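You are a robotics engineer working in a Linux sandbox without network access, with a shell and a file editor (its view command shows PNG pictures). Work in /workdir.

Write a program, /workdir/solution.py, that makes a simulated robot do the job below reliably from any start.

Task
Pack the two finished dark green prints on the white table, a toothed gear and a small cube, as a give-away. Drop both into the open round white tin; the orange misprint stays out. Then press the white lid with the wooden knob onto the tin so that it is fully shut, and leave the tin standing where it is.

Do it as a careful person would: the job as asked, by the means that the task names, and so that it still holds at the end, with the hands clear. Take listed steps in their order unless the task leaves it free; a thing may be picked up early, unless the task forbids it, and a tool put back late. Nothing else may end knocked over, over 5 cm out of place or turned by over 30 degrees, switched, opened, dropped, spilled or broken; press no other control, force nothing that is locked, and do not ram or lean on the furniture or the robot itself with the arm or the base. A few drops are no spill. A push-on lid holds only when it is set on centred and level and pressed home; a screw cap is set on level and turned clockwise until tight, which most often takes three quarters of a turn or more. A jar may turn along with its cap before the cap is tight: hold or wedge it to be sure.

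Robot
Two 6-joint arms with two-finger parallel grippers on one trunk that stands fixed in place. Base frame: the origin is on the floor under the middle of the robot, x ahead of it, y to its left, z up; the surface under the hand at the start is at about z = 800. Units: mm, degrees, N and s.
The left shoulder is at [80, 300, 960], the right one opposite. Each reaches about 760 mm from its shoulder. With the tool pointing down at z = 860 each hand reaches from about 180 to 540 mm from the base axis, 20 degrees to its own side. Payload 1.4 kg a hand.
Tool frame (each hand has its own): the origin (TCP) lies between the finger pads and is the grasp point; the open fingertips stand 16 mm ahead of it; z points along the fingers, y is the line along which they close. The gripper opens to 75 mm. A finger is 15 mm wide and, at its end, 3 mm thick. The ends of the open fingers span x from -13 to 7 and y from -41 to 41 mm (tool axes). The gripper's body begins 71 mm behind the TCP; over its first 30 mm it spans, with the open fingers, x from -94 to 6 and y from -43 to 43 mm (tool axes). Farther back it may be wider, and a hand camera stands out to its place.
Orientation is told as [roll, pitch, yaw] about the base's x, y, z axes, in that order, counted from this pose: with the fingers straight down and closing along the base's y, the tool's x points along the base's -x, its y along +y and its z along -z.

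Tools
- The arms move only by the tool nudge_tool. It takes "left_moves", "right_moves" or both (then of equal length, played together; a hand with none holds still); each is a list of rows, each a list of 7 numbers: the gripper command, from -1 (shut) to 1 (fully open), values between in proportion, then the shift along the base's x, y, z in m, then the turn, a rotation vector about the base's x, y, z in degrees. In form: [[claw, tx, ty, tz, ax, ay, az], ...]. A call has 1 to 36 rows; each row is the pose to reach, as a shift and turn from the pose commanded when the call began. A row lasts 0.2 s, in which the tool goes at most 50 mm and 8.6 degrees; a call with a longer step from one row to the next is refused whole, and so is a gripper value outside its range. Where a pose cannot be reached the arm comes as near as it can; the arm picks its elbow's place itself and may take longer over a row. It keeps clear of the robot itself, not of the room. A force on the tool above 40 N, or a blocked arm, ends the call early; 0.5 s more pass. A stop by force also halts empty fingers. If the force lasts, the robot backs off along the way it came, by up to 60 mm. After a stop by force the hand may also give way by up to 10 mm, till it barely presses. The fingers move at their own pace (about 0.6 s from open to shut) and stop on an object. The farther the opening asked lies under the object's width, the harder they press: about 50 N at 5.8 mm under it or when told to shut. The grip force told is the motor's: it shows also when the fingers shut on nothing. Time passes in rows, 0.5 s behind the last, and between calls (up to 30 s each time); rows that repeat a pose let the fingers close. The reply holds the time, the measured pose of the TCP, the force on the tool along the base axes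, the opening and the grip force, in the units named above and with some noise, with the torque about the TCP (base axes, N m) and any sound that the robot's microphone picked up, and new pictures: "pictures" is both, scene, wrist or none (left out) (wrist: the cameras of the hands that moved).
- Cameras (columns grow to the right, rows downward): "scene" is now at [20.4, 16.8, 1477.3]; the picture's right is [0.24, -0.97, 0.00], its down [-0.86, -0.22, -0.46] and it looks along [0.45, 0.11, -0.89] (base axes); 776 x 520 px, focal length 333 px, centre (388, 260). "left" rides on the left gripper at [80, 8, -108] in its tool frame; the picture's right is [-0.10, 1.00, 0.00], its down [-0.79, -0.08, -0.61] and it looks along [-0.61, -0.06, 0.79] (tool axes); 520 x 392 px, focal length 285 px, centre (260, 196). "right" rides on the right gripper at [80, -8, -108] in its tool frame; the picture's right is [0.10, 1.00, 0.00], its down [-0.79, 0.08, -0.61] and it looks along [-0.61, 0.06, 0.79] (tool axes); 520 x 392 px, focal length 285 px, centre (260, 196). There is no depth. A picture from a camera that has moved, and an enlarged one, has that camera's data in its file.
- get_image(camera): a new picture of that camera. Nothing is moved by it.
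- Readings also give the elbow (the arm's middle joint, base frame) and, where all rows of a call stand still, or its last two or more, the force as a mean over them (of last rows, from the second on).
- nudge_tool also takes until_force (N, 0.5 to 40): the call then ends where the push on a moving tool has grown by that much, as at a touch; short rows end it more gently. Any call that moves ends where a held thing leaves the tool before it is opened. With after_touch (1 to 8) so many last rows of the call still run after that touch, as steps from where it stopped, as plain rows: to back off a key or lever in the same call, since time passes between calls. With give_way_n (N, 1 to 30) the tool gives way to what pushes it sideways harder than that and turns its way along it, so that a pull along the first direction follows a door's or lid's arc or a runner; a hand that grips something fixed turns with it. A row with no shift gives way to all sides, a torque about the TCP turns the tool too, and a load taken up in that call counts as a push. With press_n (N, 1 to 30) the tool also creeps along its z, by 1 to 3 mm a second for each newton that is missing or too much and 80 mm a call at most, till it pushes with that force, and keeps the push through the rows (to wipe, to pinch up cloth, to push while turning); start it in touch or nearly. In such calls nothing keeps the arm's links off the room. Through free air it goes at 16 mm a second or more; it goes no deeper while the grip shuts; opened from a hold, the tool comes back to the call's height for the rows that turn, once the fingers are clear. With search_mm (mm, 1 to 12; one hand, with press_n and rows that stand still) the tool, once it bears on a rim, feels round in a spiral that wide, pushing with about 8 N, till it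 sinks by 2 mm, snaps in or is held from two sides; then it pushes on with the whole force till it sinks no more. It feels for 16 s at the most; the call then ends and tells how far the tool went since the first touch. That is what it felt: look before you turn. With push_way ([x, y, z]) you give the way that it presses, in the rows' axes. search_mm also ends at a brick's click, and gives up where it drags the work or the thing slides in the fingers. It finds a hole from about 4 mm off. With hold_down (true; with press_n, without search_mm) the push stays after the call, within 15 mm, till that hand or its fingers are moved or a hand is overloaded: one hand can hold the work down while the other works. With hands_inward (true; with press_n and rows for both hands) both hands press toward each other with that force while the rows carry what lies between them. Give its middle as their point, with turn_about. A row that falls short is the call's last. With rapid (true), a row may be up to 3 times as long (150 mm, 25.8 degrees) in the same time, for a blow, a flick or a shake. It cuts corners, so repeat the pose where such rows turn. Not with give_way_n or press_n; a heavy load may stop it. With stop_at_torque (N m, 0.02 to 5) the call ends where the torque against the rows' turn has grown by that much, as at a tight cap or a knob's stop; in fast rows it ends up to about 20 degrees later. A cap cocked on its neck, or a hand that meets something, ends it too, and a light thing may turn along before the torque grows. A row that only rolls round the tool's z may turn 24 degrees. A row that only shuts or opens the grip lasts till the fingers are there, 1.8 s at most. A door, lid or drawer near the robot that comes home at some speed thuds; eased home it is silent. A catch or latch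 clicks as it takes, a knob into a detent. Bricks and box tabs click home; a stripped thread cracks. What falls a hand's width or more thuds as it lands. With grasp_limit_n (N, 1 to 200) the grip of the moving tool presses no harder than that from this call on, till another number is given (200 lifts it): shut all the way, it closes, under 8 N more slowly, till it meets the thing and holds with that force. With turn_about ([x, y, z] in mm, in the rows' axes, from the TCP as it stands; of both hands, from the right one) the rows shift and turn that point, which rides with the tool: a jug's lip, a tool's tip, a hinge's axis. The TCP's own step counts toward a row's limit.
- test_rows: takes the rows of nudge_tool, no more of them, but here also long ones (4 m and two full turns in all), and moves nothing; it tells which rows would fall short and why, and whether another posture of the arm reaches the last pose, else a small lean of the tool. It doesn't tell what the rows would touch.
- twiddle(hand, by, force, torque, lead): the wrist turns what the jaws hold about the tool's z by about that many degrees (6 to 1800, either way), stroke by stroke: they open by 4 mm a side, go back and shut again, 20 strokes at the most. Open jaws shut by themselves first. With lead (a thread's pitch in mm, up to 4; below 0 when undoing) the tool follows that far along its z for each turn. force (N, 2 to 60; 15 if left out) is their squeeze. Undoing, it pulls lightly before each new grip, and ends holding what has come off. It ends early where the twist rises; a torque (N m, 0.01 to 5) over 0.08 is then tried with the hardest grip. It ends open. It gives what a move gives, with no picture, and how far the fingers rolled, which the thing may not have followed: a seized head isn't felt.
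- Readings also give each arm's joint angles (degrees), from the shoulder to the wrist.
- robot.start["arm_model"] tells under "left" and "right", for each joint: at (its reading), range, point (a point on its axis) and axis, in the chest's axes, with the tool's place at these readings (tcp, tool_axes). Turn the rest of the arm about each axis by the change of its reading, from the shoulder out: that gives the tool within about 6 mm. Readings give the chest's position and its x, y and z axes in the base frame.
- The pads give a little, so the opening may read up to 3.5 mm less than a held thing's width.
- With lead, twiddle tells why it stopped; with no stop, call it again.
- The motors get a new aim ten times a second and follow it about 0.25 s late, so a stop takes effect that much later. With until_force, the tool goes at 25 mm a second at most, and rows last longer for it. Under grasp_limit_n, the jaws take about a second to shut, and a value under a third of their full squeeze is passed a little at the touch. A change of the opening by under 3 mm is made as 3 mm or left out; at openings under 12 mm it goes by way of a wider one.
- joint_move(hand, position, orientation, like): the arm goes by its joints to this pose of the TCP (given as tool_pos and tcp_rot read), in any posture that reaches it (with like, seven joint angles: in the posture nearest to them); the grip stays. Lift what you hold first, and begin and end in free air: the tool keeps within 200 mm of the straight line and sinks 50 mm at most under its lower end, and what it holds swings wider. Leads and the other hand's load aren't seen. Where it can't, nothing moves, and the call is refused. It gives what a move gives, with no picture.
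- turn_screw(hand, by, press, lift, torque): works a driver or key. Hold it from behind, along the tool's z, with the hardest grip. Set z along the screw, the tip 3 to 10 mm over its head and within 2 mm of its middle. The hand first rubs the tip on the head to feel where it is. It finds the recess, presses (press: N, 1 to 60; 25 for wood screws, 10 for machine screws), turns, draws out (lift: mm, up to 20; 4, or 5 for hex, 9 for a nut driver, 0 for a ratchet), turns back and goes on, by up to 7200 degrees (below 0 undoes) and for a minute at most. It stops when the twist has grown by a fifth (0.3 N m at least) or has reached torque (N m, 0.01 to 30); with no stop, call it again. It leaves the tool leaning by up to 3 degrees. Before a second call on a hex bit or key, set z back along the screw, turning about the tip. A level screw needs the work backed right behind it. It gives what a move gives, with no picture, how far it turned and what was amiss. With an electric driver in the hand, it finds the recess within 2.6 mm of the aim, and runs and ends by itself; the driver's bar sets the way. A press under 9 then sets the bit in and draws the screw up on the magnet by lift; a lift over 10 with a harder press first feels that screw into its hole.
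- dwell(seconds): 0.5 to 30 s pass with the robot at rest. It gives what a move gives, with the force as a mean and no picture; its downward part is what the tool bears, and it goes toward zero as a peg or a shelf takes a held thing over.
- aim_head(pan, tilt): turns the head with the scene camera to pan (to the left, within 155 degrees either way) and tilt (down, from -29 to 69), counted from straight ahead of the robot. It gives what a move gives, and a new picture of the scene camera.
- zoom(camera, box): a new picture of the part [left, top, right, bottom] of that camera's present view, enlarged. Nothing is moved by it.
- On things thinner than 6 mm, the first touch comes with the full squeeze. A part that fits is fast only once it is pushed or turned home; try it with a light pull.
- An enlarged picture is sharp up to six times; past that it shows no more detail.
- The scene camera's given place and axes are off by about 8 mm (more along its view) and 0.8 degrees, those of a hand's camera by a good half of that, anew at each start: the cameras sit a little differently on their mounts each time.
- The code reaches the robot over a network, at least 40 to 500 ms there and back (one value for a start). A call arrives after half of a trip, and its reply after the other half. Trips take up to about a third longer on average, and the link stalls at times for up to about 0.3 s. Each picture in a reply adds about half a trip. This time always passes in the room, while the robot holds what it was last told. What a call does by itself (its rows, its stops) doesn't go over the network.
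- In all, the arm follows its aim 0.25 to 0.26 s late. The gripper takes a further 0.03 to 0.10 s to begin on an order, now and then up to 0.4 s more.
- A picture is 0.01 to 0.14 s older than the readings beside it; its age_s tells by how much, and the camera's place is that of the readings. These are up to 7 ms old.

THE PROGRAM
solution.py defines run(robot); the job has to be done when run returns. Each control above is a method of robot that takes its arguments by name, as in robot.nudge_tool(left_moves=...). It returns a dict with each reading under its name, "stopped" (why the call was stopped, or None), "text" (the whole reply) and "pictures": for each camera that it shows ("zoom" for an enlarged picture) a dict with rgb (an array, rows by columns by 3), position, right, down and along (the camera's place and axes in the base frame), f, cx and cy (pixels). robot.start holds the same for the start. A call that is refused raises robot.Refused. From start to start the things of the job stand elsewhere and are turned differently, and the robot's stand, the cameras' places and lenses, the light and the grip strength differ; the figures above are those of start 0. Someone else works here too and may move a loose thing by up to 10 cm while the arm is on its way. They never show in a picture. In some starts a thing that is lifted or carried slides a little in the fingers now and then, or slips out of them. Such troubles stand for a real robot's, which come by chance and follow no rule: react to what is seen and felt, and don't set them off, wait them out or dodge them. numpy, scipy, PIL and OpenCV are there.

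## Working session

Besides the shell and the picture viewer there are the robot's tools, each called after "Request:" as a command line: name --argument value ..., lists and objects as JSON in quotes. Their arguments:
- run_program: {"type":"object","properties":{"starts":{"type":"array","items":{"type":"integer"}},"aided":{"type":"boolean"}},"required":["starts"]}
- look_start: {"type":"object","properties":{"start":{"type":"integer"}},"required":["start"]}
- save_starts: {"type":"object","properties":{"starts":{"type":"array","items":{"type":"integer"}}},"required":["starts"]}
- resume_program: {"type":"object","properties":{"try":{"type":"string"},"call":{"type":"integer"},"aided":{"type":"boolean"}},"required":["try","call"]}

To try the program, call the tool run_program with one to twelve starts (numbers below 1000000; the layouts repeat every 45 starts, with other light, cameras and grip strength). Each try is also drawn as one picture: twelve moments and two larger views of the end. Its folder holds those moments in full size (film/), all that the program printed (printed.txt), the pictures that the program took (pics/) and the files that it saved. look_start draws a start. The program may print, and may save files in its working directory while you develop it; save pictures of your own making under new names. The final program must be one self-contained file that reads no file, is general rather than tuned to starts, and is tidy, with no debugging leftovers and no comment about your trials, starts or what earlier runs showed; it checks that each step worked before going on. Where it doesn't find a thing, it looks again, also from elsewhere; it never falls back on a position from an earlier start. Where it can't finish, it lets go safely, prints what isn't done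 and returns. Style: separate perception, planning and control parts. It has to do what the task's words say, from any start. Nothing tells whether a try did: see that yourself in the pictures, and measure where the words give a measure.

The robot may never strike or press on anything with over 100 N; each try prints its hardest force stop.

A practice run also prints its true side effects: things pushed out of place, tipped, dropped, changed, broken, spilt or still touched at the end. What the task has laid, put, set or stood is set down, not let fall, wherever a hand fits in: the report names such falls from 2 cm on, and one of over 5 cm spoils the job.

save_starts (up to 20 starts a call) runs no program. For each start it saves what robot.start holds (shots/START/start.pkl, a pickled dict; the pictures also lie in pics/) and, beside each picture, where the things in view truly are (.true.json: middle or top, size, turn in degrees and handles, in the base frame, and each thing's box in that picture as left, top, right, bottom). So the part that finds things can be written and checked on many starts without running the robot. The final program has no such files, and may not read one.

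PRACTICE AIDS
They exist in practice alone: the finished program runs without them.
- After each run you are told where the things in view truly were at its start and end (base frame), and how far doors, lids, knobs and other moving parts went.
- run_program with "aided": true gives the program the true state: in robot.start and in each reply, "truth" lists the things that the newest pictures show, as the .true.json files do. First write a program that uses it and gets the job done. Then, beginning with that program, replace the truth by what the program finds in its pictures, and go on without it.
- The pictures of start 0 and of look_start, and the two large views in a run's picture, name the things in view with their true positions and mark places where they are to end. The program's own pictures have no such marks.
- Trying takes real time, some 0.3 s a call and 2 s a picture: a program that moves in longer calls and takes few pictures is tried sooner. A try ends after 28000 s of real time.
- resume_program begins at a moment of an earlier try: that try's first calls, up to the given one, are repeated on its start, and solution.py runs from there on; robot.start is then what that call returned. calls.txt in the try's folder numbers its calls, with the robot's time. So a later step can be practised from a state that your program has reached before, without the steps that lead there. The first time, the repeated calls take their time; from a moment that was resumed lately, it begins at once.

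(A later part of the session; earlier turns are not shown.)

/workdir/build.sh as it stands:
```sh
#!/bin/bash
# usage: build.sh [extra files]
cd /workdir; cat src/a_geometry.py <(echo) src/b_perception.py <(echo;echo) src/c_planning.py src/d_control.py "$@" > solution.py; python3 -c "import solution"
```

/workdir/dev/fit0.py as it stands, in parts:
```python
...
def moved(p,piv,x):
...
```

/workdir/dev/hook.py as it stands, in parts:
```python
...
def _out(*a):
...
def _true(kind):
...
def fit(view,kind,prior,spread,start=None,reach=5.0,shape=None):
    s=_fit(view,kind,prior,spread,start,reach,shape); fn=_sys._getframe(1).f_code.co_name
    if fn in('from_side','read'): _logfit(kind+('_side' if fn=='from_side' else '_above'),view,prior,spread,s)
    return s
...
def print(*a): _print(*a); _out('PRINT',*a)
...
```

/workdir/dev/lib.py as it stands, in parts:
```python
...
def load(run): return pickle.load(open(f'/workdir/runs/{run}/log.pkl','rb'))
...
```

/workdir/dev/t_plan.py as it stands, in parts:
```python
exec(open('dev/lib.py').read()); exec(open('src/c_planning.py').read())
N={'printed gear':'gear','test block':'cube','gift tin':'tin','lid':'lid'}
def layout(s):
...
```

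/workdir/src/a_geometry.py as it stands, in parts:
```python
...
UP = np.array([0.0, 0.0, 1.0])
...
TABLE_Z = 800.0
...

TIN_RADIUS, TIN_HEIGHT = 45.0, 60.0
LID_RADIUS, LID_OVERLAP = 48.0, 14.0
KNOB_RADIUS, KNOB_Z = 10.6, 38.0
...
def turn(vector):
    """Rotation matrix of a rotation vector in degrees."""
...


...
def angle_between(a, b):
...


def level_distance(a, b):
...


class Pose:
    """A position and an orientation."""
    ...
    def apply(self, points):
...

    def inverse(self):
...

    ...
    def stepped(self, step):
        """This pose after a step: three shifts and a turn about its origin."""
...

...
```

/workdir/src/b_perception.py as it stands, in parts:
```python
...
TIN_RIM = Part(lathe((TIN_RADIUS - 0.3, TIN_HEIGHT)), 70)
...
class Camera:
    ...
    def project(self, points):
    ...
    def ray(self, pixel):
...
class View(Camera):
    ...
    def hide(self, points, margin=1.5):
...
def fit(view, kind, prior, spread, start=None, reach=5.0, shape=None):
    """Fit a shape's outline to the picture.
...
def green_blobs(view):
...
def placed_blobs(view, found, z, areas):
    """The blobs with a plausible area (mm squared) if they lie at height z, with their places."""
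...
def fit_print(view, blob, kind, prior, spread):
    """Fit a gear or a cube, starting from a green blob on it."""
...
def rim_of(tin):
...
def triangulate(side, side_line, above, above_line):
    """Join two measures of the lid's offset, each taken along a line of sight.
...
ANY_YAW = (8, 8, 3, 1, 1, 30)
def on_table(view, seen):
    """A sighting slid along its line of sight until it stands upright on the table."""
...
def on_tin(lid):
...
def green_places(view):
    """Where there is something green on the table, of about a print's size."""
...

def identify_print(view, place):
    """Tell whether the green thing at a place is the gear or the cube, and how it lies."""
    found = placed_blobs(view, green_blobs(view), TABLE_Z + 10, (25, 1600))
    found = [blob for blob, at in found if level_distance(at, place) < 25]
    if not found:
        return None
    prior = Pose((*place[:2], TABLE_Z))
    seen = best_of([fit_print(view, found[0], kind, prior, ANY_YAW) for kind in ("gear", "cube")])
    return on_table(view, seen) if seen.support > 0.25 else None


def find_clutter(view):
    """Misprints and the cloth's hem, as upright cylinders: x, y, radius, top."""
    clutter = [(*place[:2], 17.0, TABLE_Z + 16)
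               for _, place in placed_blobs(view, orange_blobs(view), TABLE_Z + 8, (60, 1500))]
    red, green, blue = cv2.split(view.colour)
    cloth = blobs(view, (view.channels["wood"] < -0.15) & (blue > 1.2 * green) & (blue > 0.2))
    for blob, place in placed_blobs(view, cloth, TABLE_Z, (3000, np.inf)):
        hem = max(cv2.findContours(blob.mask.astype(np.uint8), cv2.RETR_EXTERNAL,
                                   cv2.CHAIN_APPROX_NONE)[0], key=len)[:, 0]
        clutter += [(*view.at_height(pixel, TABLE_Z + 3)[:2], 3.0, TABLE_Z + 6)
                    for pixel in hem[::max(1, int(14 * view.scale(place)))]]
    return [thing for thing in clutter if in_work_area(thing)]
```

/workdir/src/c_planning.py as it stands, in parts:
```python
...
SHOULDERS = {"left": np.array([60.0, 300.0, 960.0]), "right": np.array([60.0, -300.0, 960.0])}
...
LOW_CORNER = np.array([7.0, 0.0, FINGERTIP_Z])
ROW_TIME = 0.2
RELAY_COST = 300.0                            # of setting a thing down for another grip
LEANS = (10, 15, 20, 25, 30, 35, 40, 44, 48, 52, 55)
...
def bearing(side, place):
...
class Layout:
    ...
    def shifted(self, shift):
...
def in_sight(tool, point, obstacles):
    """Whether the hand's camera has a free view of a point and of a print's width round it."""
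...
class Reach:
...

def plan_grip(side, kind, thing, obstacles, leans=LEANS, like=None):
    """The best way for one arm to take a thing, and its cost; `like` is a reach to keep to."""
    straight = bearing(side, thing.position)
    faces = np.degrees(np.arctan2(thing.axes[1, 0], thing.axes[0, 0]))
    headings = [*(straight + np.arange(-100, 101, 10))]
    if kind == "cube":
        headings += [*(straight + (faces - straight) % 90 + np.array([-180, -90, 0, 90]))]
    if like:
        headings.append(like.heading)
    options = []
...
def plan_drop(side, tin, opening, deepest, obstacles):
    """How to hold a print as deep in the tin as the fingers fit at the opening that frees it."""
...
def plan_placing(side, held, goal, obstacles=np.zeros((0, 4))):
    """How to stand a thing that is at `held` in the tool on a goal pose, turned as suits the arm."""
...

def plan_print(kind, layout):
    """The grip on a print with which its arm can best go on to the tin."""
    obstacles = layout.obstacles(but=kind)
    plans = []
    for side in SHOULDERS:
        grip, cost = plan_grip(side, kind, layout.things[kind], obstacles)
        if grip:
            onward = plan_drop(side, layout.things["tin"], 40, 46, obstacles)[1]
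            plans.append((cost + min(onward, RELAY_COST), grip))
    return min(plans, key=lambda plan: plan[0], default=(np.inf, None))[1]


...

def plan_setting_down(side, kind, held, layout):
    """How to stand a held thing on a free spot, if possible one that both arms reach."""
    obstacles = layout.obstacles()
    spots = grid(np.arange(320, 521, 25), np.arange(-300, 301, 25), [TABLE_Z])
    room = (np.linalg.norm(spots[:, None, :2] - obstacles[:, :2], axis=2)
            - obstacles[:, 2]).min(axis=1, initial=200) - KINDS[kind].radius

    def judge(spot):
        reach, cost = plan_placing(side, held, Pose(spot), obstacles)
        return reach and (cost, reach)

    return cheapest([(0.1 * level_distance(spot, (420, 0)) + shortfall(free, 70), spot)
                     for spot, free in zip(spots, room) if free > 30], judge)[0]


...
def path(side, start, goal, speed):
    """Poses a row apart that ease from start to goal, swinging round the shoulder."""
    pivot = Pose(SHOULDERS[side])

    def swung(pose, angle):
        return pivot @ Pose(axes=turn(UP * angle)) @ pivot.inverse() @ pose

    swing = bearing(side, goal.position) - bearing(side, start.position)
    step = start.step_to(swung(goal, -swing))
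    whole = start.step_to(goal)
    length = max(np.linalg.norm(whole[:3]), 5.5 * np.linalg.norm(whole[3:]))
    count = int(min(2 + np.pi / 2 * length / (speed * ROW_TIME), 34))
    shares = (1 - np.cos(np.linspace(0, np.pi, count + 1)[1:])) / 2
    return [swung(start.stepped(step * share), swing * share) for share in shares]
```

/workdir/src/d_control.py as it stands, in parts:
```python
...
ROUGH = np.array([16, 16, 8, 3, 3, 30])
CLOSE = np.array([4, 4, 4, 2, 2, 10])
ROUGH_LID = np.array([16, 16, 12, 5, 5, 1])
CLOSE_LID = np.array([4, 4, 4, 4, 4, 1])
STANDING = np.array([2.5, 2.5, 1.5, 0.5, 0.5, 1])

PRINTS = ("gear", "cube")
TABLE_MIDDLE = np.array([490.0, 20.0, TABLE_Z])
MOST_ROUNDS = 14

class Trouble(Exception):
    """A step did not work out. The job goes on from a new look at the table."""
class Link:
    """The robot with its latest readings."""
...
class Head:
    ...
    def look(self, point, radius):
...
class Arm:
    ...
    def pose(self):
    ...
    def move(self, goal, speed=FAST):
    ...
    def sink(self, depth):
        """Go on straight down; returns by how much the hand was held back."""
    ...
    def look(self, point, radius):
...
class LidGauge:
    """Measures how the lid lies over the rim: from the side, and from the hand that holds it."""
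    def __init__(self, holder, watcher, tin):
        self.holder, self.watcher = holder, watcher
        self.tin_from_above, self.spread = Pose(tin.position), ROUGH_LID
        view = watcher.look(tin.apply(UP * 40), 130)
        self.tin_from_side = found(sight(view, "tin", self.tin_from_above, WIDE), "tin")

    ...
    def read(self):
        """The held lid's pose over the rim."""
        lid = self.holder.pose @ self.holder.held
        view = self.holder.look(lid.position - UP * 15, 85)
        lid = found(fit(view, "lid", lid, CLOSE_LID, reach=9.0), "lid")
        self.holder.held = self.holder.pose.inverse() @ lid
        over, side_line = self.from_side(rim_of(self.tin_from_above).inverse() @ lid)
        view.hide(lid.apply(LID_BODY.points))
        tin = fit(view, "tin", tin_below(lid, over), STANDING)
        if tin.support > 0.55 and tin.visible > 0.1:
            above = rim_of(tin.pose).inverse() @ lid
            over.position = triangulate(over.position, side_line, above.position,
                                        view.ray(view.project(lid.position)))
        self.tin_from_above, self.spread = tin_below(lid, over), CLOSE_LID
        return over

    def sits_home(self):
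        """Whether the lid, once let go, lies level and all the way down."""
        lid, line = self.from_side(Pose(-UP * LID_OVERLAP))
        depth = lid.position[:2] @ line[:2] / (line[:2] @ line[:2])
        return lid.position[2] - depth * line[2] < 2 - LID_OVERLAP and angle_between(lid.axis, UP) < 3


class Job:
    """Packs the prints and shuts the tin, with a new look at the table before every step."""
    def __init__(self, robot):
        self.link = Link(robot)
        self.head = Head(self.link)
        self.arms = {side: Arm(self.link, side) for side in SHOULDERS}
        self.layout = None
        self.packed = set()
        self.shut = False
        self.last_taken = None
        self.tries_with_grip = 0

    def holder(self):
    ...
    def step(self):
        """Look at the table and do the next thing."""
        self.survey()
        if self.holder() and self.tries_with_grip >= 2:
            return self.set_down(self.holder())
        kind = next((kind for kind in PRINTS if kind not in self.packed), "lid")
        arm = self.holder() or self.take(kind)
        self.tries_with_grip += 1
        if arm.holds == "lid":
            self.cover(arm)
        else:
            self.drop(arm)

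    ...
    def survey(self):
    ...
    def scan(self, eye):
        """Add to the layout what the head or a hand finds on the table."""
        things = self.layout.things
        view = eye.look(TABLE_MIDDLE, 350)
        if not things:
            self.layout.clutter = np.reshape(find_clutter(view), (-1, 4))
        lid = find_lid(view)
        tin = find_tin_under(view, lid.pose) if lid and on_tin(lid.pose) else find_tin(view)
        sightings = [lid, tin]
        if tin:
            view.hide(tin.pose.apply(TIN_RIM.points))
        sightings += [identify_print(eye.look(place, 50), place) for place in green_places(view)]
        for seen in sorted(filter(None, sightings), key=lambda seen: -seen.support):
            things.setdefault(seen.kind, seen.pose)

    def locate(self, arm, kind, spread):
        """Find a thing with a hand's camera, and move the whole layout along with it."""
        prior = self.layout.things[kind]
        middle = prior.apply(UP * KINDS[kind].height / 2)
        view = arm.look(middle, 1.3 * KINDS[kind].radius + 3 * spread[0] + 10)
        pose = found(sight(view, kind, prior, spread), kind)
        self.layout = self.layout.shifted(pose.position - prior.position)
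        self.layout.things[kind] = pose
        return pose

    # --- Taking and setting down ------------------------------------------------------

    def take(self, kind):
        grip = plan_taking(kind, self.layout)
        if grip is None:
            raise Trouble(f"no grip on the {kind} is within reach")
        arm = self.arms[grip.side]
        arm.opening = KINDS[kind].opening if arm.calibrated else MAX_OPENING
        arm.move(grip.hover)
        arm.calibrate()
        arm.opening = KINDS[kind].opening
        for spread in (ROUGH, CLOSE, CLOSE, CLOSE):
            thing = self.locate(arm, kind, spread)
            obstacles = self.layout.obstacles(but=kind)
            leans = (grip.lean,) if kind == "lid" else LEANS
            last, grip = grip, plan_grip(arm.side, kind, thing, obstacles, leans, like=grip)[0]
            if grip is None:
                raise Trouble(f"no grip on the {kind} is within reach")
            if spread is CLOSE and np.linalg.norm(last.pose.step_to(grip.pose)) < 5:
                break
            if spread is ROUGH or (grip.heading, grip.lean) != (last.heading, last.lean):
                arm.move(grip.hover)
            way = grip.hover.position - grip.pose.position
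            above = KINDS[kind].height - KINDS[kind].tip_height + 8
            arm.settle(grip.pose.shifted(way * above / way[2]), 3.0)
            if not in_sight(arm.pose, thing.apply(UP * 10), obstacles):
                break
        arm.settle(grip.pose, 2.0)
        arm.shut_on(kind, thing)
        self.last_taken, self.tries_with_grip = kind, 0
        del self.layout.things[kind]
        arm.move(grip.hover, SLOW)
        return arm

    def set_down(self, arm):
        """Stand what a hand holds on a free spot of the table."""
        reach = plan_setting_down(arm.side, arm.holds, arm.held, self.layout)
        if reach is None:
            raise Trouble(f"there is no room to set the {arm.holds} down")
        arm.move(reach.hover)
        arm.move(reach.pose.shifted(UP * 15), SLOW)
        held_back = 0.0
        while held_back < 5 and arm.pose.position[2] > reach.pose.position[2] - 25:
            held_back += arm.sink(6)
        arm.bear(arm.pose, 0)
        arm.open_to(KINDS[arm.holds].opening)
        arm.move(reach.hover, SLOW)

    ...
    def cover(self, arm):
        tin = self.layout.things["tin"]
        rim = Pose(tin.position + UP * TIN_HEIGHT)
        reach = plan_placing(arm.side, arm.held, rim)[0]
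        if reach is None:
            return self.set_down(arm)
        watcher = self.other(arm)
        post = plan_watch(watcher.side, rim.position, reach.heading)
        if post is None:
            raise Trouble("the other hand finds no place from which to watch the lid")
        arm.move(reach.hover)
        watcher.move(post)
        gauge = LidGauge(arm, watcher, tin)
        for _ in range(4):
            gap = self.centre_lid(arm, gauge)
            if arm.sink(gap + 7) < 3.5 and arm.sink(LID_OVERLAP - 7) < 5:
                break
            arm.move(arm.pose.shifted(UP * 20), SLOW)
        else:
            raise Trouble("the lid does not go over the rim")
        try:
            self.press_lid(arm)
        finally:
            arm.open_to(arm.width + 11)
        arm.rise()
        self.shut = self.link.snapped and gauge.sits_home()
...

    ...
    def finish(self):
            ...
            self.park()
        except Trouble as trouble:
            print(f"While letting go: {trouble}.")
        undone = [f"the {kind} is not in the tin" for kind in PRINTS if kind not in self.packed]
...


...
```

```bash
cd /workdir; cp -r src /tmp/src_ctx3; python3 - <<'E'
import re
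def sub(f,a,b):
    s=open(f).read(); assert s.count(a)==1,(f,a,s.count(a)); open(f,'w').write(s.replace(a,b))
P='src/c_planning.py'; C='src/d_control.py'; V='src/b_perception.py'

# --- planning: one planner for prints and lid, arched paths
s=open(P).read()
a=s.index('def plan_print('); b=s.index('def plan_setting_down(')
s=s[:a]+'''def plan_grip_for_tin(kind, layout, like=None):
    """The grip with which its arm can best go on to the tin; `like` is a reach to keep to."""
    thing, tin = layout.things[kind], layout.things["tin"]
    obstacles = layout.obstacles(but=kind)
    lean_sets = [(lean,) for lean in LEANS] if kind == "lid" else [LEANS]    # a lid keeps its lean
    plans = []
    for side, leans in product([like.side] if like else SHOULDERS, lean_sets):
        grip, cost = plan_grip(side, kind, thing, obstacles, leans, like)
        if grip is None:
            continue
        if kind == "lid":
            onward = plan_placing(side, grip.pose.inverse() @ thing, rim_of(tin))[1]
        else:
            onward = plan_drop(side, tin, 40, 46, obstacles)[1]
        plans.append((cost + min(onward, RELAY_COST), grip))
    return min(plans, key=lambda plan: plan[0], default=(np.inf, None))[1]


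def plan_taking(kind, layout):
    """The grip to begin with. A thing may be nearer than the head camera has it."""
    inward = -layout.things[kind].position * [1, 1, 0]
    for nearer in (0, 15, 30):
        grip = plan_grip_for_tin(kind, layout.shifted(inward / np.linalg.norm(inward) * nearer))
        if grip:
            return grip
    return None


'''+s[b:]
open(P,'w').write(s)
sub(P,'def plan_grip(side, kind, thing, obstacles, leans=LEANS, like=None):\n    """The best way for one arm to take a thing, and its cost; `like` is a reach to keep to."""',
      'def plan_grip(side, kind, thing, obstacles, leans, like):\n    """The best way for one arm to take a thing, and its cost."""')
sub(P,'ROW_TIME = 0.2\n','ARCH = 25.0                                   # long ways rise this much higher in between\nROW_TIME = 0.2\n')
sub(P,'"""Poses a row apart that ease from start to goal, swinging round the shoulder."""','"""Poses a row apart that ease from start to goal, round the shoulder and in an arch."""')
sub(P,'''    return [swung(start.stepped(step * share), swing * share) for share in shares]''',
'''    arch = (np.clip(0.3 * (level_distance(start.position, goal.position) - 40), 0, ARCH)
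            * turn(UP * bearing(side, start.position)) @ [-0.4, 0, 1])
    return [swung(start.stepped(step * share).shifted(arch * 2 * np.sqrt(share * (1 - share))),
                  swing * share) for share in shares]''')

# --- perception: both readings of a green thing
s=open(V).read()
a=s.index('def identify_print('); b=s.index('def find_clutter(')
s=s[:a]+'''def print_sightings(view, place):
    """The green thing at a place, fitted as the gear and as the cube."""
    near = [blob for blob, at in placed_blobs(view, green_blobs(view), TABLE_Z + 10, (25, 1600))
            if level_distance(at, place) < 25]
    prior = Pose((*place[:2], TABLE_Z))
    fits = [fit_print(view, blob, kind, prior, ANY_YAW) for blob in near[:1] for kind in PRINTS]
    return [on_table(view, seen) for seen in fits if seen.support > 0.25]


'''+s[b:]
open(V,'w').write(s)
sub('src/a_geometry.py','TIN_RADIUS, TIN_HEIGHT = 45.0, 60.0\n','PRINTS = ("gear", "cube")\nTIN_RADIUS, TIN_HEIGHT = 45.0, 60.0\n')
sub(C,'PRINTS = ("gear", "cube")\n','')
sub(C,'''        sightings = [lid, tin]
        if tin:
            view.hide(tin.pose.apply(TIN_RIM.points))
        sightings += [identify_print(eye.look(place, 50), place) for place in green_places(view)]
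        for seen in sorted(filter(None, sightings), key=lambda seen: -seen.support):
            things.setdefault(seen.kind, seen.pose)
''','''        for seen in filter(None, (lid, tin)):
            things.setdefault(seen.kind, seen.pose)
        if tin:
            view.hide(tin.pose.apply(TIN_RIM.points))
        prints = [seen for place in green_places(view)
                  for seen in print_sightings(eye.look(place, 50), place)]
        for seen in sorted(prints, key=lambda seen: -seen.support):
            if all(level_distance(seen.pose.position, things[kind].position) > 20
                   for kind in PRINTS if kind in things):
                things.setdefault(seen.kind, seen.pose)
''')

# --- control
sub(C,'''            thing = self.locate(arm, kind, spread)
            obstacles = self.layout.obstacles(but=kind)
            leans = (grip.lean,) if kind == "lid" else LEANS
            last, grip = grip, plan_grip(arm.side, kind, thing, obstacles, leans, like=grip)[0]
''','''            thing = self.locate(arm, kind, spread)
            if spread is ROUGH:
                self.confirm_tin_beside(arm, kind)
            last, grip = grip, plan_grip_for_tin(kind, self.layout, like=grip)
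''')
sub(C,'''            if not in_sight(arm.pose, thing.apply(UP * 10), obstacles):''','''            if not in_sight(arm.pose, thing.apply(UP * 10), self.layout.obstacles(but=kind)):''')
sub(C,'''    # --- Taking and setting down -''','''    def confirm_tin_beside(self, arm, kind):
        """Before a hand comes down near the tin, see that neither it nor the thing has been moved."""
        tin = self.layout.things["tin"]
        if kind in self.doubted or level_distance(tin.position, arm.pose.position) > 220:
            return
        seen = fit(arm.look(tin.apply(UP * 30), 90), "tin", tin, BESIDE, reach=14.0)
        if seen.visible > 0.4 and seen.support < 0.45:
            self.doubted.add(kind)
            raise Trouble(f"the tin does not stand beside the {kind} as it did")

    # --- Taking and setting down -''')
sub(C,'CLOSE = np.array([4, 4, 4, 2, 2, 10])\n','CLOSE = np.array([4, 4, 4, 2, 2, 10])\nBESIDE = np.array([7, 7, 9, 3, 3, 1])\n')
sub(C,'        self.last_taken = None\n        self.tries','        self.doubted = set()\n        self.last_taken = None\n        self.tries')
sub(C,'''        self.survey()
        if self.holder() and self.tries''','''        self.survey()
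        if self.link.snapped and not self.holder() and on_tin(self.layout.things["lid"]):
            self.shut = True
            return None
        if self.holder() and self.tries''')
sub(C,'''        arm.move(reach.hover)
        watcher.move(post)
''','''        self.link.snapped = False
        arm.move(reach.hover)
        watcher.move(post)
''')
sub(C,'''            if arm.sink(gap + 7) < 3.5 and arm.sink(LID_OVERLAP - 7) < 5:''','''            if (arm.sink(gap + 7) < 3.5 and arm.sink(LID_OVERLAP - 7) < 5) or self.link.snapped:''')
sub(C,'''            over.position = triangulate(over.position, side_line, above.position,
                                        view.ray(view.project(lid.position)))
''','''            self.depth_error = over.position - triangulate(
                over.position, side_line, above.position, view.ray(view.project(lid.position)))
        over = over.shifted(-self.depth_error)
''')
sub(C,'''        self.tin_from_above, self.spread = Pose(tin.position), ROUGH_LID
''','''        self.tin_from_above, self.spread = Pose(tin.position), ROUGH_LID
        self.depth_error = np.zeros(3)      # of the side view, as last told by the view from above
''')
sub(C,'''        return lid.position[2] - depth * line[2] < 2 - LID_OVERLAP and angle_between(lid.axis, UP) < 3''',
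'''        proud = lid.position[2] - depth * line[2] + LID_OVERLAP
        return proud < 2.5 and angle_between(lid.axis, UP) < 3''')
sub(C,'''        except Trouble as trouble:
            print(f"Trying again: {trouble}.")''','''        except (Trouble, ValueError, cv2.error) as trouble:      # the latter two: a degenerate fit
            print(f"Trying again: {trouble}.")''')
E
sed -i "s/if fn in('from_side','read'): _logfit(kind+('_side' if fn=='from_side' else '_above'),view,prior,spread,s)/if fn in('from_side','read','confirm_tin_beside'): _logfit(kind+{'from_side':'_side','read':'_above','confirm_tin_beside':'_beside'}[fn],view,prior,spread,s)/" dev/hook.py
./build.sh dev/hook.py; grep -n "identify_print" -r dev src; python3 dev/t_plan.py
```

```text
 0 | gear l 0 20 m93 drop 25 44 | cube l -30 35 m43 drop 25 36 | lid r 25 m57 watch d380 el20 cross 90 0.3s
 1 | gear l 0 20 m124 drop 20 44 | cube l 10 35 m59 drop 20 36 | lid r 30 m57 watch d380 el20 cross 91 0.3s
 2 | gear l 0 20 m112 drop 20 44 | cube l -50 40 m110 drop 20 36 | lid r 30 m53 watch d380 el20 cross 89 0.5s
 3 | gear r -20 44 m25 drop 35 40 | cube r -20 48 m17 drop 35 36 | lid r 40 m53 watch d380 el20 cross 88 1.2s
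 4 | gear r 0 35 m50 drop 20 44 | cube r -19 44 m31 drop 20 36 | lid r 30 m106 watch d380 el20 cross 89 0.2s
 5 | gear l 0 20 m102 drop 20 44 | cube l -61 48 m62 drop 20 36 | lid r 20 m59 watch d380 el20 cross 95 0.6s
 6 | gear l 0 20 m122 drop 25 44 | cube l 7 35 m55 drop 25 36 | lid r 20 m87 watch d380 el20 cross 91 0.2s
 7 | gear l 0 20 m87 drop 20 44 | cube l -20 25 m49 drop 20 36 | lid r 30 m60 watch d380 el20 cross 93 0.3s
 8 | gear l 0 30 m42 drop 35 40 | cube l 30 35 m42 drop 35 36 | lid r 35 m54 watch d380 el20 cross 90 0.5s
 9 | gear l -20 20 m121 drop 20 44 | cube l -37 20 m104 drop 20 36 | lid r 20 m60 watch d380 el20 cross 91 0.3s
10 | gear l 0 20 m121 drop 20 44 | cube l 16 15 m101 drop 20 36 | lid r 20 m69 watch d380 el20 cross 113 0.3s
11 | gear l 0 20 m63 drop 20 44 | cube l -20 40 m27 drop 20 36 | lid r 20 m55 watch d380 el20 cross 108 0.2s
12 | gear l 0 20 m118 drop 20 44 | cube l -30 35 m44 drop 20 36 | lid r 25 m53 watch d380 el20 cross 92 0.3s
13 | gear l 0 40 m54 drop 20 44 | cube l 0 52 m4 drop 20 36 | lid r 30 m69 watch d380 el20 cross 92 0.4s
14 | gear r 0 35 m56 drop 44 34 | cube l 40 35 m51 drop 55 30 | lid r 44 m38 watch d380 el20 cross 88 1.6s
15 | gear l 0 20 m106 drop 20 44 | cube l 0 20 m114 drop 20 36 | lid l 40 m138 watch d380 el20 cross 91 0.3s
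16 | gear l 0 20 m111 drop 35 40 | cube l -20 44 m31 drop 40 36 | lid r 35 m62 watch d380 el20 cross 88 0.5s
17 | gear l 0 20 m56 drop 20 44 | cube l -28 20 m112 drop 20 36 | lid r 30 m64 watch d380 el20 cross 109 0.3s
18 | gear l 0 20 m99 drop 20 44 | cube l 0 20 m91 drop 20 36 | lid r 20 m85 watch d380 el20 cross 101 0.1s
19 | gear l 0 25 m72 drop 20 44 | cube l 20 30 m50 drop 20 36 | lid r 20 m81 watch d380 el20 cross 100 0.3s
20 | gear l 0 20 m97 drop 25 44 | cube l 10 20 m118 drop 25 36 | lid r 25 m63 watch d380 el20 cross 89 0.3s
21 | gear l 0 35 m57 drop 20 44 | cube l 30 40 m41 drop 20 36 | lid r 20 m57 watch d380 el20 cross 116 0.3s
22 | gear l 0 20 m118 drop 25 44 | cube r -30 30 m50 drop 20 36 | lid r 20 m97 watch d380 el20 cross 100 0.2s
23 | gear l 0 20 m65 drop 30 42 | cube l 0 20 m95 drop 30 36 | lid l 40 m83 watch d380 el20 cross 90 0.2s
24 | gear l 0 20 m91 drop 20 44 | cube l 0 20 m124 drop 20 36 | lid r 30 m43 watch d330 el20 cross 109 0.3s
25 | gear l 0 20 m75 drop 20 44 | cube l -17 35 m56 drop 20 36 | lid r 25 m52 watch d380 el20 cross 90 0.3s
26 | gear r 0 30 m42 drop 20 44 | cube l 0 35 m134 drop 30 36 | lid r 30 m107 watch d380 el20 cross 90 0.2s
27 | gear l 0 20 m54 drop 20 44 | cube l -30 40 m35 drop 20 36 | lid r 35 m62 watch d330 el20 cross 93 0.3s
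28 | gear l 0 20 m104 drop 25 44 | cube l -9 30 m65 drop 25 36 | lid l 40 m105 watch d380 el20 cross 92 0.3s
29 | gear r 0 25 m73 drop 20 44 | cube r 20 35 m54 drop 20 36 | lid r 30 m120 watch d380 el20 cross 91 0.3s
30 | gear l 0 20 m127 drop 20 44 | cube l -40 20 m93 drop 20 36 | lid l 40 m96 watch d380 el20 cross 92 0.3s
31 | gear l 0 20 m127 drop 25 44 | cube l -8 30 m43 drop 25 36 | lid r 20 m97 watch d380 el20 cross 93 0.2s
32 | gear l 0 20 m125 drop 20 44 | cube l 0 25 m67 drop 20 36 | lid r 20 m99 watch d380 el20 cross 111 0.1s
33 | gear l 0 20 m81 drop 20 44 | cube l 10 20 m72 drop 20 36 | lid l 40 m114 watch d380 el20 cross 89 0.3s
34 | gear r -20 25 m63 drop 20 44 | cube r 28 30 m56 drop 20 36 | lid r 20 m95 watch d380 el20 cross 98 0.2s
35 | gear r 0 20 m84 drop 20 44 | cube l -9 20 m120 drop 20 36 | lid r 20 m83 watch d380 el20 cross 89 0.1s
36 | gear l 0 20 m99 drop 20 44 | cube l -40 40 m32 drop 20 36 | lid r 30 m52 watch d380 el20 cross 92 0.2s
37 | gear l 0 20 m122 drop 20 44 | cube l -17 35 m59 drop 20 36 | lid r 25 m49 watch d380 el20 cross 90 0.2s
38 | gear l 0 20 m92 drop 25 44 | cube l -17 20 m84 drop 25 36 | lid r 30 m65 watch d380 el20 cross 91 0.2s
39 | gear l 0 20 m111 drop 20 44 | cube l 0 20 m109 drop 20 36 | lid r 20 m86 watch d380 el20 cross 90 0.1s
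40 | gear l 0 20 m104 drop 20 44 | cube l 0 30 m41 drop 20 36 | lid r 35 m57 watch d380 el20 cross 88 0.2s
41 | gear r 0 25 m55 drop 30 42 | cube l 30 35 m43 drop 35 36 | lid r 35 m61 watch d380 el20 cross 91 0.3s
42 | gear l 0 20 m101 drop 20 44 | cube l -20 20 m68 drop 20 36 | lid r 20 m88 watch d380 el20 cross 95 0.1s
43 | gear l 0 20 m106 drop 35 40 | cube l -10 20 m56 drop 35 36 | lid l 44 m83 watch d380 el20 cross 88 0.7s
44 | gear l 0 20 m58 drop 20 44 | cube l -30 40 m38 drop 20 36 | lid r 20 m59 watch d380 el20 cross 92 0.3s
```

```bash
cd /workdir; cat > dev/mkfaults.py <<'E'
import json,sys
plan=eval(sys.argv[1])
tab={}
for s,f in plan.items():
    T=json.load(open(f'shots/{s}/pics/000_scene.true.json'))['things']
    tab[tuple(next(t['centre'][:2] for t in T if t['name']=='gift tin'))]=f
open('dev/faults_table.py','w').write('\n_FAULTS=%r\n'%tab)
E
cat > dev/faults.py <<'E'

# ---- dev fault injection (aided runs only) ----
_F={'todo':[]}
def _due(name):
    for f in _F['todo']:
        if f[0]==name: return f
def _done(f): _F['todo'].remove(f); _out('FAULT',f)
_call2=Link.call
def _fc(self,control,**a):
    if control=='nudge_tool' and 'job' in _ST and _ST['job'].holder():
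        arm=_ST['job'].holder(); f=_due('slip'); key=arm.side+'_moves'
        fr=_sys._getframe(1); names=[]
        while fr: names.append(fr.f_code.co_name); fr=fr.f_back
        if f and f[1]==arm.holds and key in a and f[2] in names:
            _done(f); rows=[list(r) for r in a[key]]; k=int(f[3]*(len(rows)-1))
            rows=rows[:k]+[[0.15,*rows[k][1:]]]*2+rows[k:]
            a[key]=rows[:36]
    return _call2(self,control,**a)
Link.call=_fc
_survey=Job.survey
def _fs(self):
    _survey(self); f=_due('moved')
    if f and len(self.packed)>=f[3] and f[1] in self.layout.things:
        _done(f); self.layout.things[f[1]]=self.layout.things[f[1]].shifted(np.array([*f[2],0.]))
Job.survey=_fs
_scan=Job.scan
def _fsc(self,eye):
    had=set(self.layout.things); _scan(self,eye); f=_due('blind')
    if f:
        if eye is self.head:
            if f[1] not in had: self.layout.things.pop(f[1],None)
        else:
            _out('LOOKOUT',eye.arm.side,{k:(p.position,None if _true(k) is None else p.position-_true(k)) for k,p in self.layout.things.items()})
            if f[1] in self.layout.things: _done(f)
Job.scan=_fsc
_home=LidGauge.sits_home
def _fh(self):
    r=_home(self); f=_due('nothome')
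    if f: _done(f); return False
    return r
LidGauge.sits_home=_fh
for _n in ('drop','cover'):
    def _mk(fn):
        def g(self,arm):
            f=_due('setdown')
            if f and f[1]==arm.holds: _done(f); return self.set_down(arm)
            return fn(self,arm)
        return g
    setattr(Job,_n,_mk(getattr(Job,_n)))
_run2=run
def run(robot):
    c=next(t['centre'][:2] for t in robot.start['truth'] if t['name']=='gift tin')
    _F['todo']=list(_FAULTS.get(tuple(c),[])); _out('FAULTS',_F['todo']); _run2(robot)
E
python3 dev/mkfaults.py "{1:[('slip','gear','drop',.3)],6:[('slip','cube','drop',1.0)],7:[('slip','lid','cover',.25)],9:[('slip','lid','centre_lid',.1)],12:[('moved','gear',(35,30),0),('moved','lid',(-60,-60),2)],17:[('moved','tin',(60,50),1),('nothome',)],18:[('blind','cube')],19:[('blind','tin'),('moved','tin',(-50,60),2)],20:[('setdown','gear'),('setdown','lid')],26:[],25:[('slip','cube','drop',.2),('blind','lid')],31:[('slip','gear','drop',.62)]}"; cat dev/faults_table.py; ./build.sh dev/hook.py dev/faults_table.py dev/faults.py
```

```text
_FAULTS={(462.0, 47.0): [('slip', 'gear', 'drop', 0.3)], (422.0, -84.0): [('slip', 'cube', 'drop', 1.0)], (447.0, 59.0): [('slip', 'lid', 'cover', 0.25)], (450.0, -20.0): [('slip', 'lid', 'centre_lid', 0.1)], (438.0, 44.0): [('moved', 'gear', (35, 30), 0), ('moved', 'lid', (-60, -60), 2)], (402.0, 96.0): [('moved', 'tin', (60, 50), 1), ('nothome',)], (388.0, -19.0): [('blind', 'cube')], (404.0, -8.0): [('blind', 'tin'), ('moved', 'tin', (-50, 60), 2)], (473.0, -17.0): [('setdown', 'gear'), ('setdown', 'lid')], (472.0, -61.0): [], (452.0, 30.0): [('slip', 'cube', 'drop', 0.2), ('blind', 'lid')], (364.0, -136.0): [('slip', 'gear', 'drop', 0.62)]}
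```

Request:
run_program --starts '[1,6,7,9,12,17,18,19,20,26,25,31]' --aided true

```text
start 1: the program ran to its end; ended at 201 s after 116 calls; force stops 0; side effects: none; picture: runs/015_start1/film.png
truly, at the start (base frame, mm): printed gear middle [441.0, 254.0, 805.0], turned 98.0 degrees; gift tin middle [462.0, 47.0, 830.0], turned 177.0 degrees; test block middle [604.0, 112.0, 810.0], turned 91.0 degrees; misprinted test block middle [499.0, 222.0, 807.0], turned 90.0 degrees; lid middle [440.0, -160.0, 822.0], turned 90.0 degrees
truly, at the end (base frame, mm): printed gear middle [468.0, 41.0, 809.0], turned 75.0 degrees; gift tin middle [462.0, 47.0, 830.0], turned 177.0 degrees; misprinted test block middle [499.0, 222.0, 807.0], turned 90.0 degrees; lid middle [462.0, 47.0, 868.0], turned 106.0 degrees
Trying again: the gear is not in the fingers.
Both prints are packed and the tin is shut.

start 6: the program ran to its end; ended at 549 s after 229 calls; force stops 0; side effects: none; picture: runs/015_start6/film.png
truly, at the start (base frame, mm): printed gear middle [438.0, 110.0, 805.0], turned -152.0 degrees; gift tin middle [422.0, -84.0, 830.0], turned 10.0 degrees; test block middle [563.0, 11.0, 810.0], turned -23.0 degrees; misprinted test block middle [440.0, 262.0, 807.0], turned 90.0 degrees; lid middle [540.0, -160.0, 822.0], turned 90.0 degrees
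truly, at the end (base frame, mm): printed gear middle [429.0, -98.0, 809.0], turned -166.0 degrees; gift tin middle [420.0, -85.0, 830.0], turned 12.0 degrees; test block middle [411.0, -68.0, 815.0], turned -152.0 degrees; misprinted test block middle [440.0, 262.0, 807.0], turned 90.0 degrees; lid middle [540.0, -160.0, 822.0], turned 90.0 degrees
Trying again: the cube is not in the fingers.
Trying again: the cube is not where it was.
Trying again: no grip on the gear is within reach.
Trying again: the gear is not to be seen.
Trying again: the gear is not to be seen.
Trying again: the gear is not to be seen.
Trying again: the gear is not to be seen.
Trying again: the gear is not to be seen.
Trying again: the gear is not to be seen.
Trying again: the gear is not to be seen.
Trying again: the gear is not to be seen.
Trying again: the gear is not to be seen.
Trying again: the gear is not to be seen.
Not done: the gear is not in the tin, the cube is not in the tin, the tin is not shut.

start 7: the program ran to its end; ended at 184 s after 99 calls; force stops 0; side effects: none; picture: runs/015_start7/film.png
truly, at the start (base frame, mm): printed gear middle [370.0, 341.0, 805.0], turned -124.0 degrees; gift tin middle [447.0, 59.0, 830.0], turned 155.0 degrees; test block middle [590.0, 202.0, 810.0], turned -121.0 degrees; lid middle [490.0, -160.0, 822.0], turned 90.0 degrees
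truly, at the end (base frame, mm): printed gear middle [452.0, 56.0, 809.0], turned -171.0 degrees; gift tin middle [448.0, 59.0, 830.0], turned 155.0 degrees; test block middle [445.0, 60.0, 825.0], turned -118.0 degrees; misprinted test block middle [549.0, 401.0, 807.0], turned 90.0 degrees; lid middle [448.0, 59.0, 868.0], turned 113.0 degrees
Trying again: the lid is not in the fingers.
Both prints are packed and the tin is shut.

start 9: the program ran to its end; ended at 291 s after 145 calls; force stops 0; side effects: none; picture: runs/015_start9/film.png
truly, at the start (base frame, mm): printed gear middle [437.0, 131.0, 805.0], turned 133.0 degrees; gift tin middle [450.0, -20.0, 830.0], turned 17.0 degrees; test block middle [448.0, 76.0, 810.0], turned -67.0 degrees; misprinted test block middle [483.0, 262.0, 807.0], turned 90.0 degrees; lid middle [540.0, -160.0, 822.0], turned 90.0 degrees
truly, at the end (base frame, mm): printed gear middle [460.0, -27.0, 809.0], turned 145.0 degrees; gift tin middle [451.0, -20.0, 830.0], turned 17.0 degrees; test block middle [457.0, -27.0, 825.0], turned -34.0 degrees; misprinted test block middle [483.0, 262.0, 807.0], turned 90.0 degrees; lid middle [451.0, -20.0, 868.0], turned 102.0 degrees
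Trying again: the lid is not in the fingers.
Trying again: the tin does not stand beside the lid as it did.
Trying again: the lid is not where it was.
Both prints are packed and the tin is shut.

start 12: the program ran to its end; ended at 183 s after 93 calls; force stops 0; side effects: none; picture: runs/015_start12/film.png
truly, at the start (base frame, mm): printed gear middle [493.0, 228.0, 805.0], turned 121.0 degrees; gift tin middle [438.0, 44.0, 830.0], turned 92.0 degrees; test block middle [595.0, 85.0, 810.0], turned -146.0 degrees; lid middle [540.0, -160.0, 822.0], turned 90.0 degrees; misprinted test block middle [599.0, 340.0, 807.0], turned 90.0 degrees
truly, at the end (base frame, mm): printed gear middle [447.0, 38.0, 809.0], turned 94.0 degrees; gift tin middle [438.0, 43.0, 830.0], turned 92.0 degrees; misprinted test block middle [599.0, 340.0, 807.0], turned 90.0 degrees; lid middle [438.0, 43.0, 868.0], turned 117.0 degrees
Trying again: the lid is not where it was.
Both prints are packed and the tin is shut.

start 17: the program ran to its end; ended at 200 s after 88 calls; force stops 0; side effects: none; picture: runs/015_start17/film.png
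truly, at the start (base frame, mm): printed gear middle [572.0, 264.0, 805.0], turned -84.0 degrees; gift tin middle [402.0, 96.0, 830.0], turned 96.0 degrees; test block middle [484.0, 195.0, 810.0], turned 48.0 degrees; misprinted test block middle [499.0, 345.0, 807.0], turned 90.0 degrees; lid middle [440.0, -160.0, 822.0], turned 90.0 degrees
truly, at the end (base frame, mm): printed gear middle [408.0, 93.0, 809.0], turned -112.0 degrees; gift tin middle [402.0, 96.0, 830.0], turned 96.0 degrees; test block middle [417.0, 87.0, 825.0], turned -37.0 degrees; misprinted test block middle [499.0, 345.0, 807.0], turned 90.0 degrees; lid middle [402.0, 96.0, 868.0], turned 118.0 degrees
Trying again: the tin is not where it was.
Trying again: the lid is not fully shut.
Both prints are packed and the tin is shut.

start 18: the program ran to its end; ended at 210 s after 116 calls; force stops 0; side effects: none; picture: runs/015_start18/film.png
truly, at the start (base frame, mm): printed gear middle [393.0, 243.0, 805.0], turned 142.0 degrees; gift tin middle [388.0, -19.0, 830.0], turned 97.0 degrees; test block middle [303.0, 92.0, 810.0], turned -129.0 degrees; misprinted test block middle [321.0, 262.0, 807.0], turned 90.0 degrees; lid middle [440.0, -160.0, 822.0], turned 90.0 degrees
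truly, at the end (base frame, mm): printed gear middle [391.0, -22.0, 809.0], turned 102.0 degrees; gift tin middle [389.0, -21.0, 830.0], turned 97.0 degrees; misprinted test block middle [321.0, 262.0, 807.0], turned 90.0 degrees; lid middle [389.0, -21.0, 868.0], turned 111.0 degrees
Both prints are packed and the tin is shut.

start 19: the program ran to its end; ended at 222 s after 111 calls; force stops 0; side effects: none; picture: runs/015_start19/film.png
truly, at the start (base frame, mm): printed gear middle [571.0, 208.0, 805.0], turned 16.0 degrees; gift tin middle [404.0, -8.0, 830.0], turned -99.0 degrees; test block middle [571.0, 74.0, 810.0], turned -167.0 degrees; misprinted test block middle [499.0, 324.0, 807.0], turned 90.0 degrees; lid middle [440.0, -160.0, 822.0], turned 90.0 degrees
truly, at the end (base frame, mm): printed gear middle [409.0, -23.0, 809.0], turned -15.0 degrees; gift tin middle [404.0, -11.0, 830.0], turned -100.0 degrees; test block middle [379.0, 6.0, 815.0], turned -167.0 degrees; misprinted test block middle [499.0, 324.0, 807.0], turned 90.0 degrees; lid middle [404.0, -11.0, 868.0], turned 122.0 degrees
Both prints are packed and the tin is shut.

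start 20: the program ran to its end; ended at 531 s after 250 calls; force stops 0; side effects: gift tin/cap on the floor; picture: runs/015_start20/film.png
truly, at the start (base frame, mm): printed gear middle [522.0, 209.0, 805.0], turned -33.0 degrees; gift tin middle [473.0, -17.0, 830.0], turned 140.0 degrees; test block middle [472.0, 158.0, 810.0], turned 82.0 degrees; misprinted test block middle [466.0, 262.0, 807.0], turned 90.0 degrees; lid middle [540.0, -160.0, 822.0], turned 90.0 degrees
truly, at the end (base frame, mm): printed gear middle [482.0, -11.0, 809.0], turned -76.0 degrees; gift tin middle [473.0, -17.0, 830.0], turned 140.0 degrees; test block middle [473.0, -23.0, 825.0], turned 53.0 degrees; misprinted test block middle [466.0, 262.0, 807.0], turned 90.0 degrees
Trying again: the lid is not to be seen.
Trying again: the gear is not to be seen.
Trying again: the gear is not to be seen.
Trying again: the gear is not to be seen.
Trying again: the gear is not to be seen.
Trying again: the gear is not to be seen.
Trying again: the gear is not to be seen.
Trying again: the gear is not to be seen.
Trying again: the gear is not to be seen.
Trying again: the gear is not to be seen.
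Not done: the gear is not in the tin, the cube is not in the tin, the tin is not shut.

start 26: the program ran to its end; ended at 176 s after 87 calls; force stops 0; side effects: none; picture: runs/015_start26/film.png
truly, at the start (base frame, mm): printed gear middle [457.0, 112.0, 805.0], turned -170.0 degrees; gift tin middle [472.0, -61.0, 830.0], turned -16.0 degrees; test block middle [485.0, 35.0, 810.0], turned -122.0 degrees; misprinted test block middle [484.0, 212.0, 807.0], turned 90.0 degrees; lid middle [590.0, -210.0, 822.0], turned 90.0 degrees
truly, at the end (base frame, mm): printed gear middle [485.0, -72.0, 809.0], turned 174.0 degrees; gift tin middle [472.0, -61.0, 830.0], turned -17.0 degrees; misprinted test block middle [484.0, 212.0, 807.0], turned 90.0 degrees; lid middle [472.0, -61.0, 868.0], turned 111.0 degrees
Both prints are packed and the tin is shut.

start 25: the program ran to its end; ended at 213 s after 119 calls; force stops 0; side effects: none; picture: runs/015_start25/film.png
truly, at the start (base frame, mm): printed gear middle [536.0, 168.0, 805.0], turned 90.0 degrees; gift tin middle [452.0, 30.0, 830.0], turned 149.0 degrees; test block middle [621.0, 174.0, 810.0], turned 150.0 degrees; misprinted test block middle [549.0, 304.0, 807.0], turned 90.0 degrees; lid middle [490.0, -160.0, 822.0], turned 90.0 degrees
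truly, at the end (base frame, mm): gift tin middle [452.0, 30.0, 830.0], turned 149.0 degrees; misprinted test block middle [549.0, 304.0, 807.0], turned 90.0 degrees; lid middle [452.0, 30.0, 868.0], turned 111.0 degrees
Trying again: the cube is not in the fingers.
Both prints are packed and the tin is shut.

start 31: the program ran to its end; ended at 194 s after 103 calls; force stops 0; side effects: none; picture: runs/015_start31/film.png
truly, at the start (base frame, mm): printed gear middle [431.0, 141.0, 805.0], turned 8.0 degrees; gift tin middle [364.0, -136.0, 830.0], turned 11.0 degrees; test block middle [610.0, 149.0, 810.0], turned 67.0 degrees; misprinted test block middle [435.0, 212.0, 807.0], turned 90.0 degrees; lid middle [490.0, -210.0, 822.0], turned 90.0 degrees
truly, at the end (base frame, mm): printed gear middle [366.0, -138.0, 809.0], turned -2.0 degrees; gift tin middle [364.0, -137.0, 830.0], turned 11.0 degrees; misprinted test block middle [435.0, 212.0, 807.0], turned 90.0 degrees; lid middle [364.0, -137.0, 868.0], turned 109.0 degrees
Trying again: the gear is not in the fingers.
Both prints are packed and the tin is shut.
```

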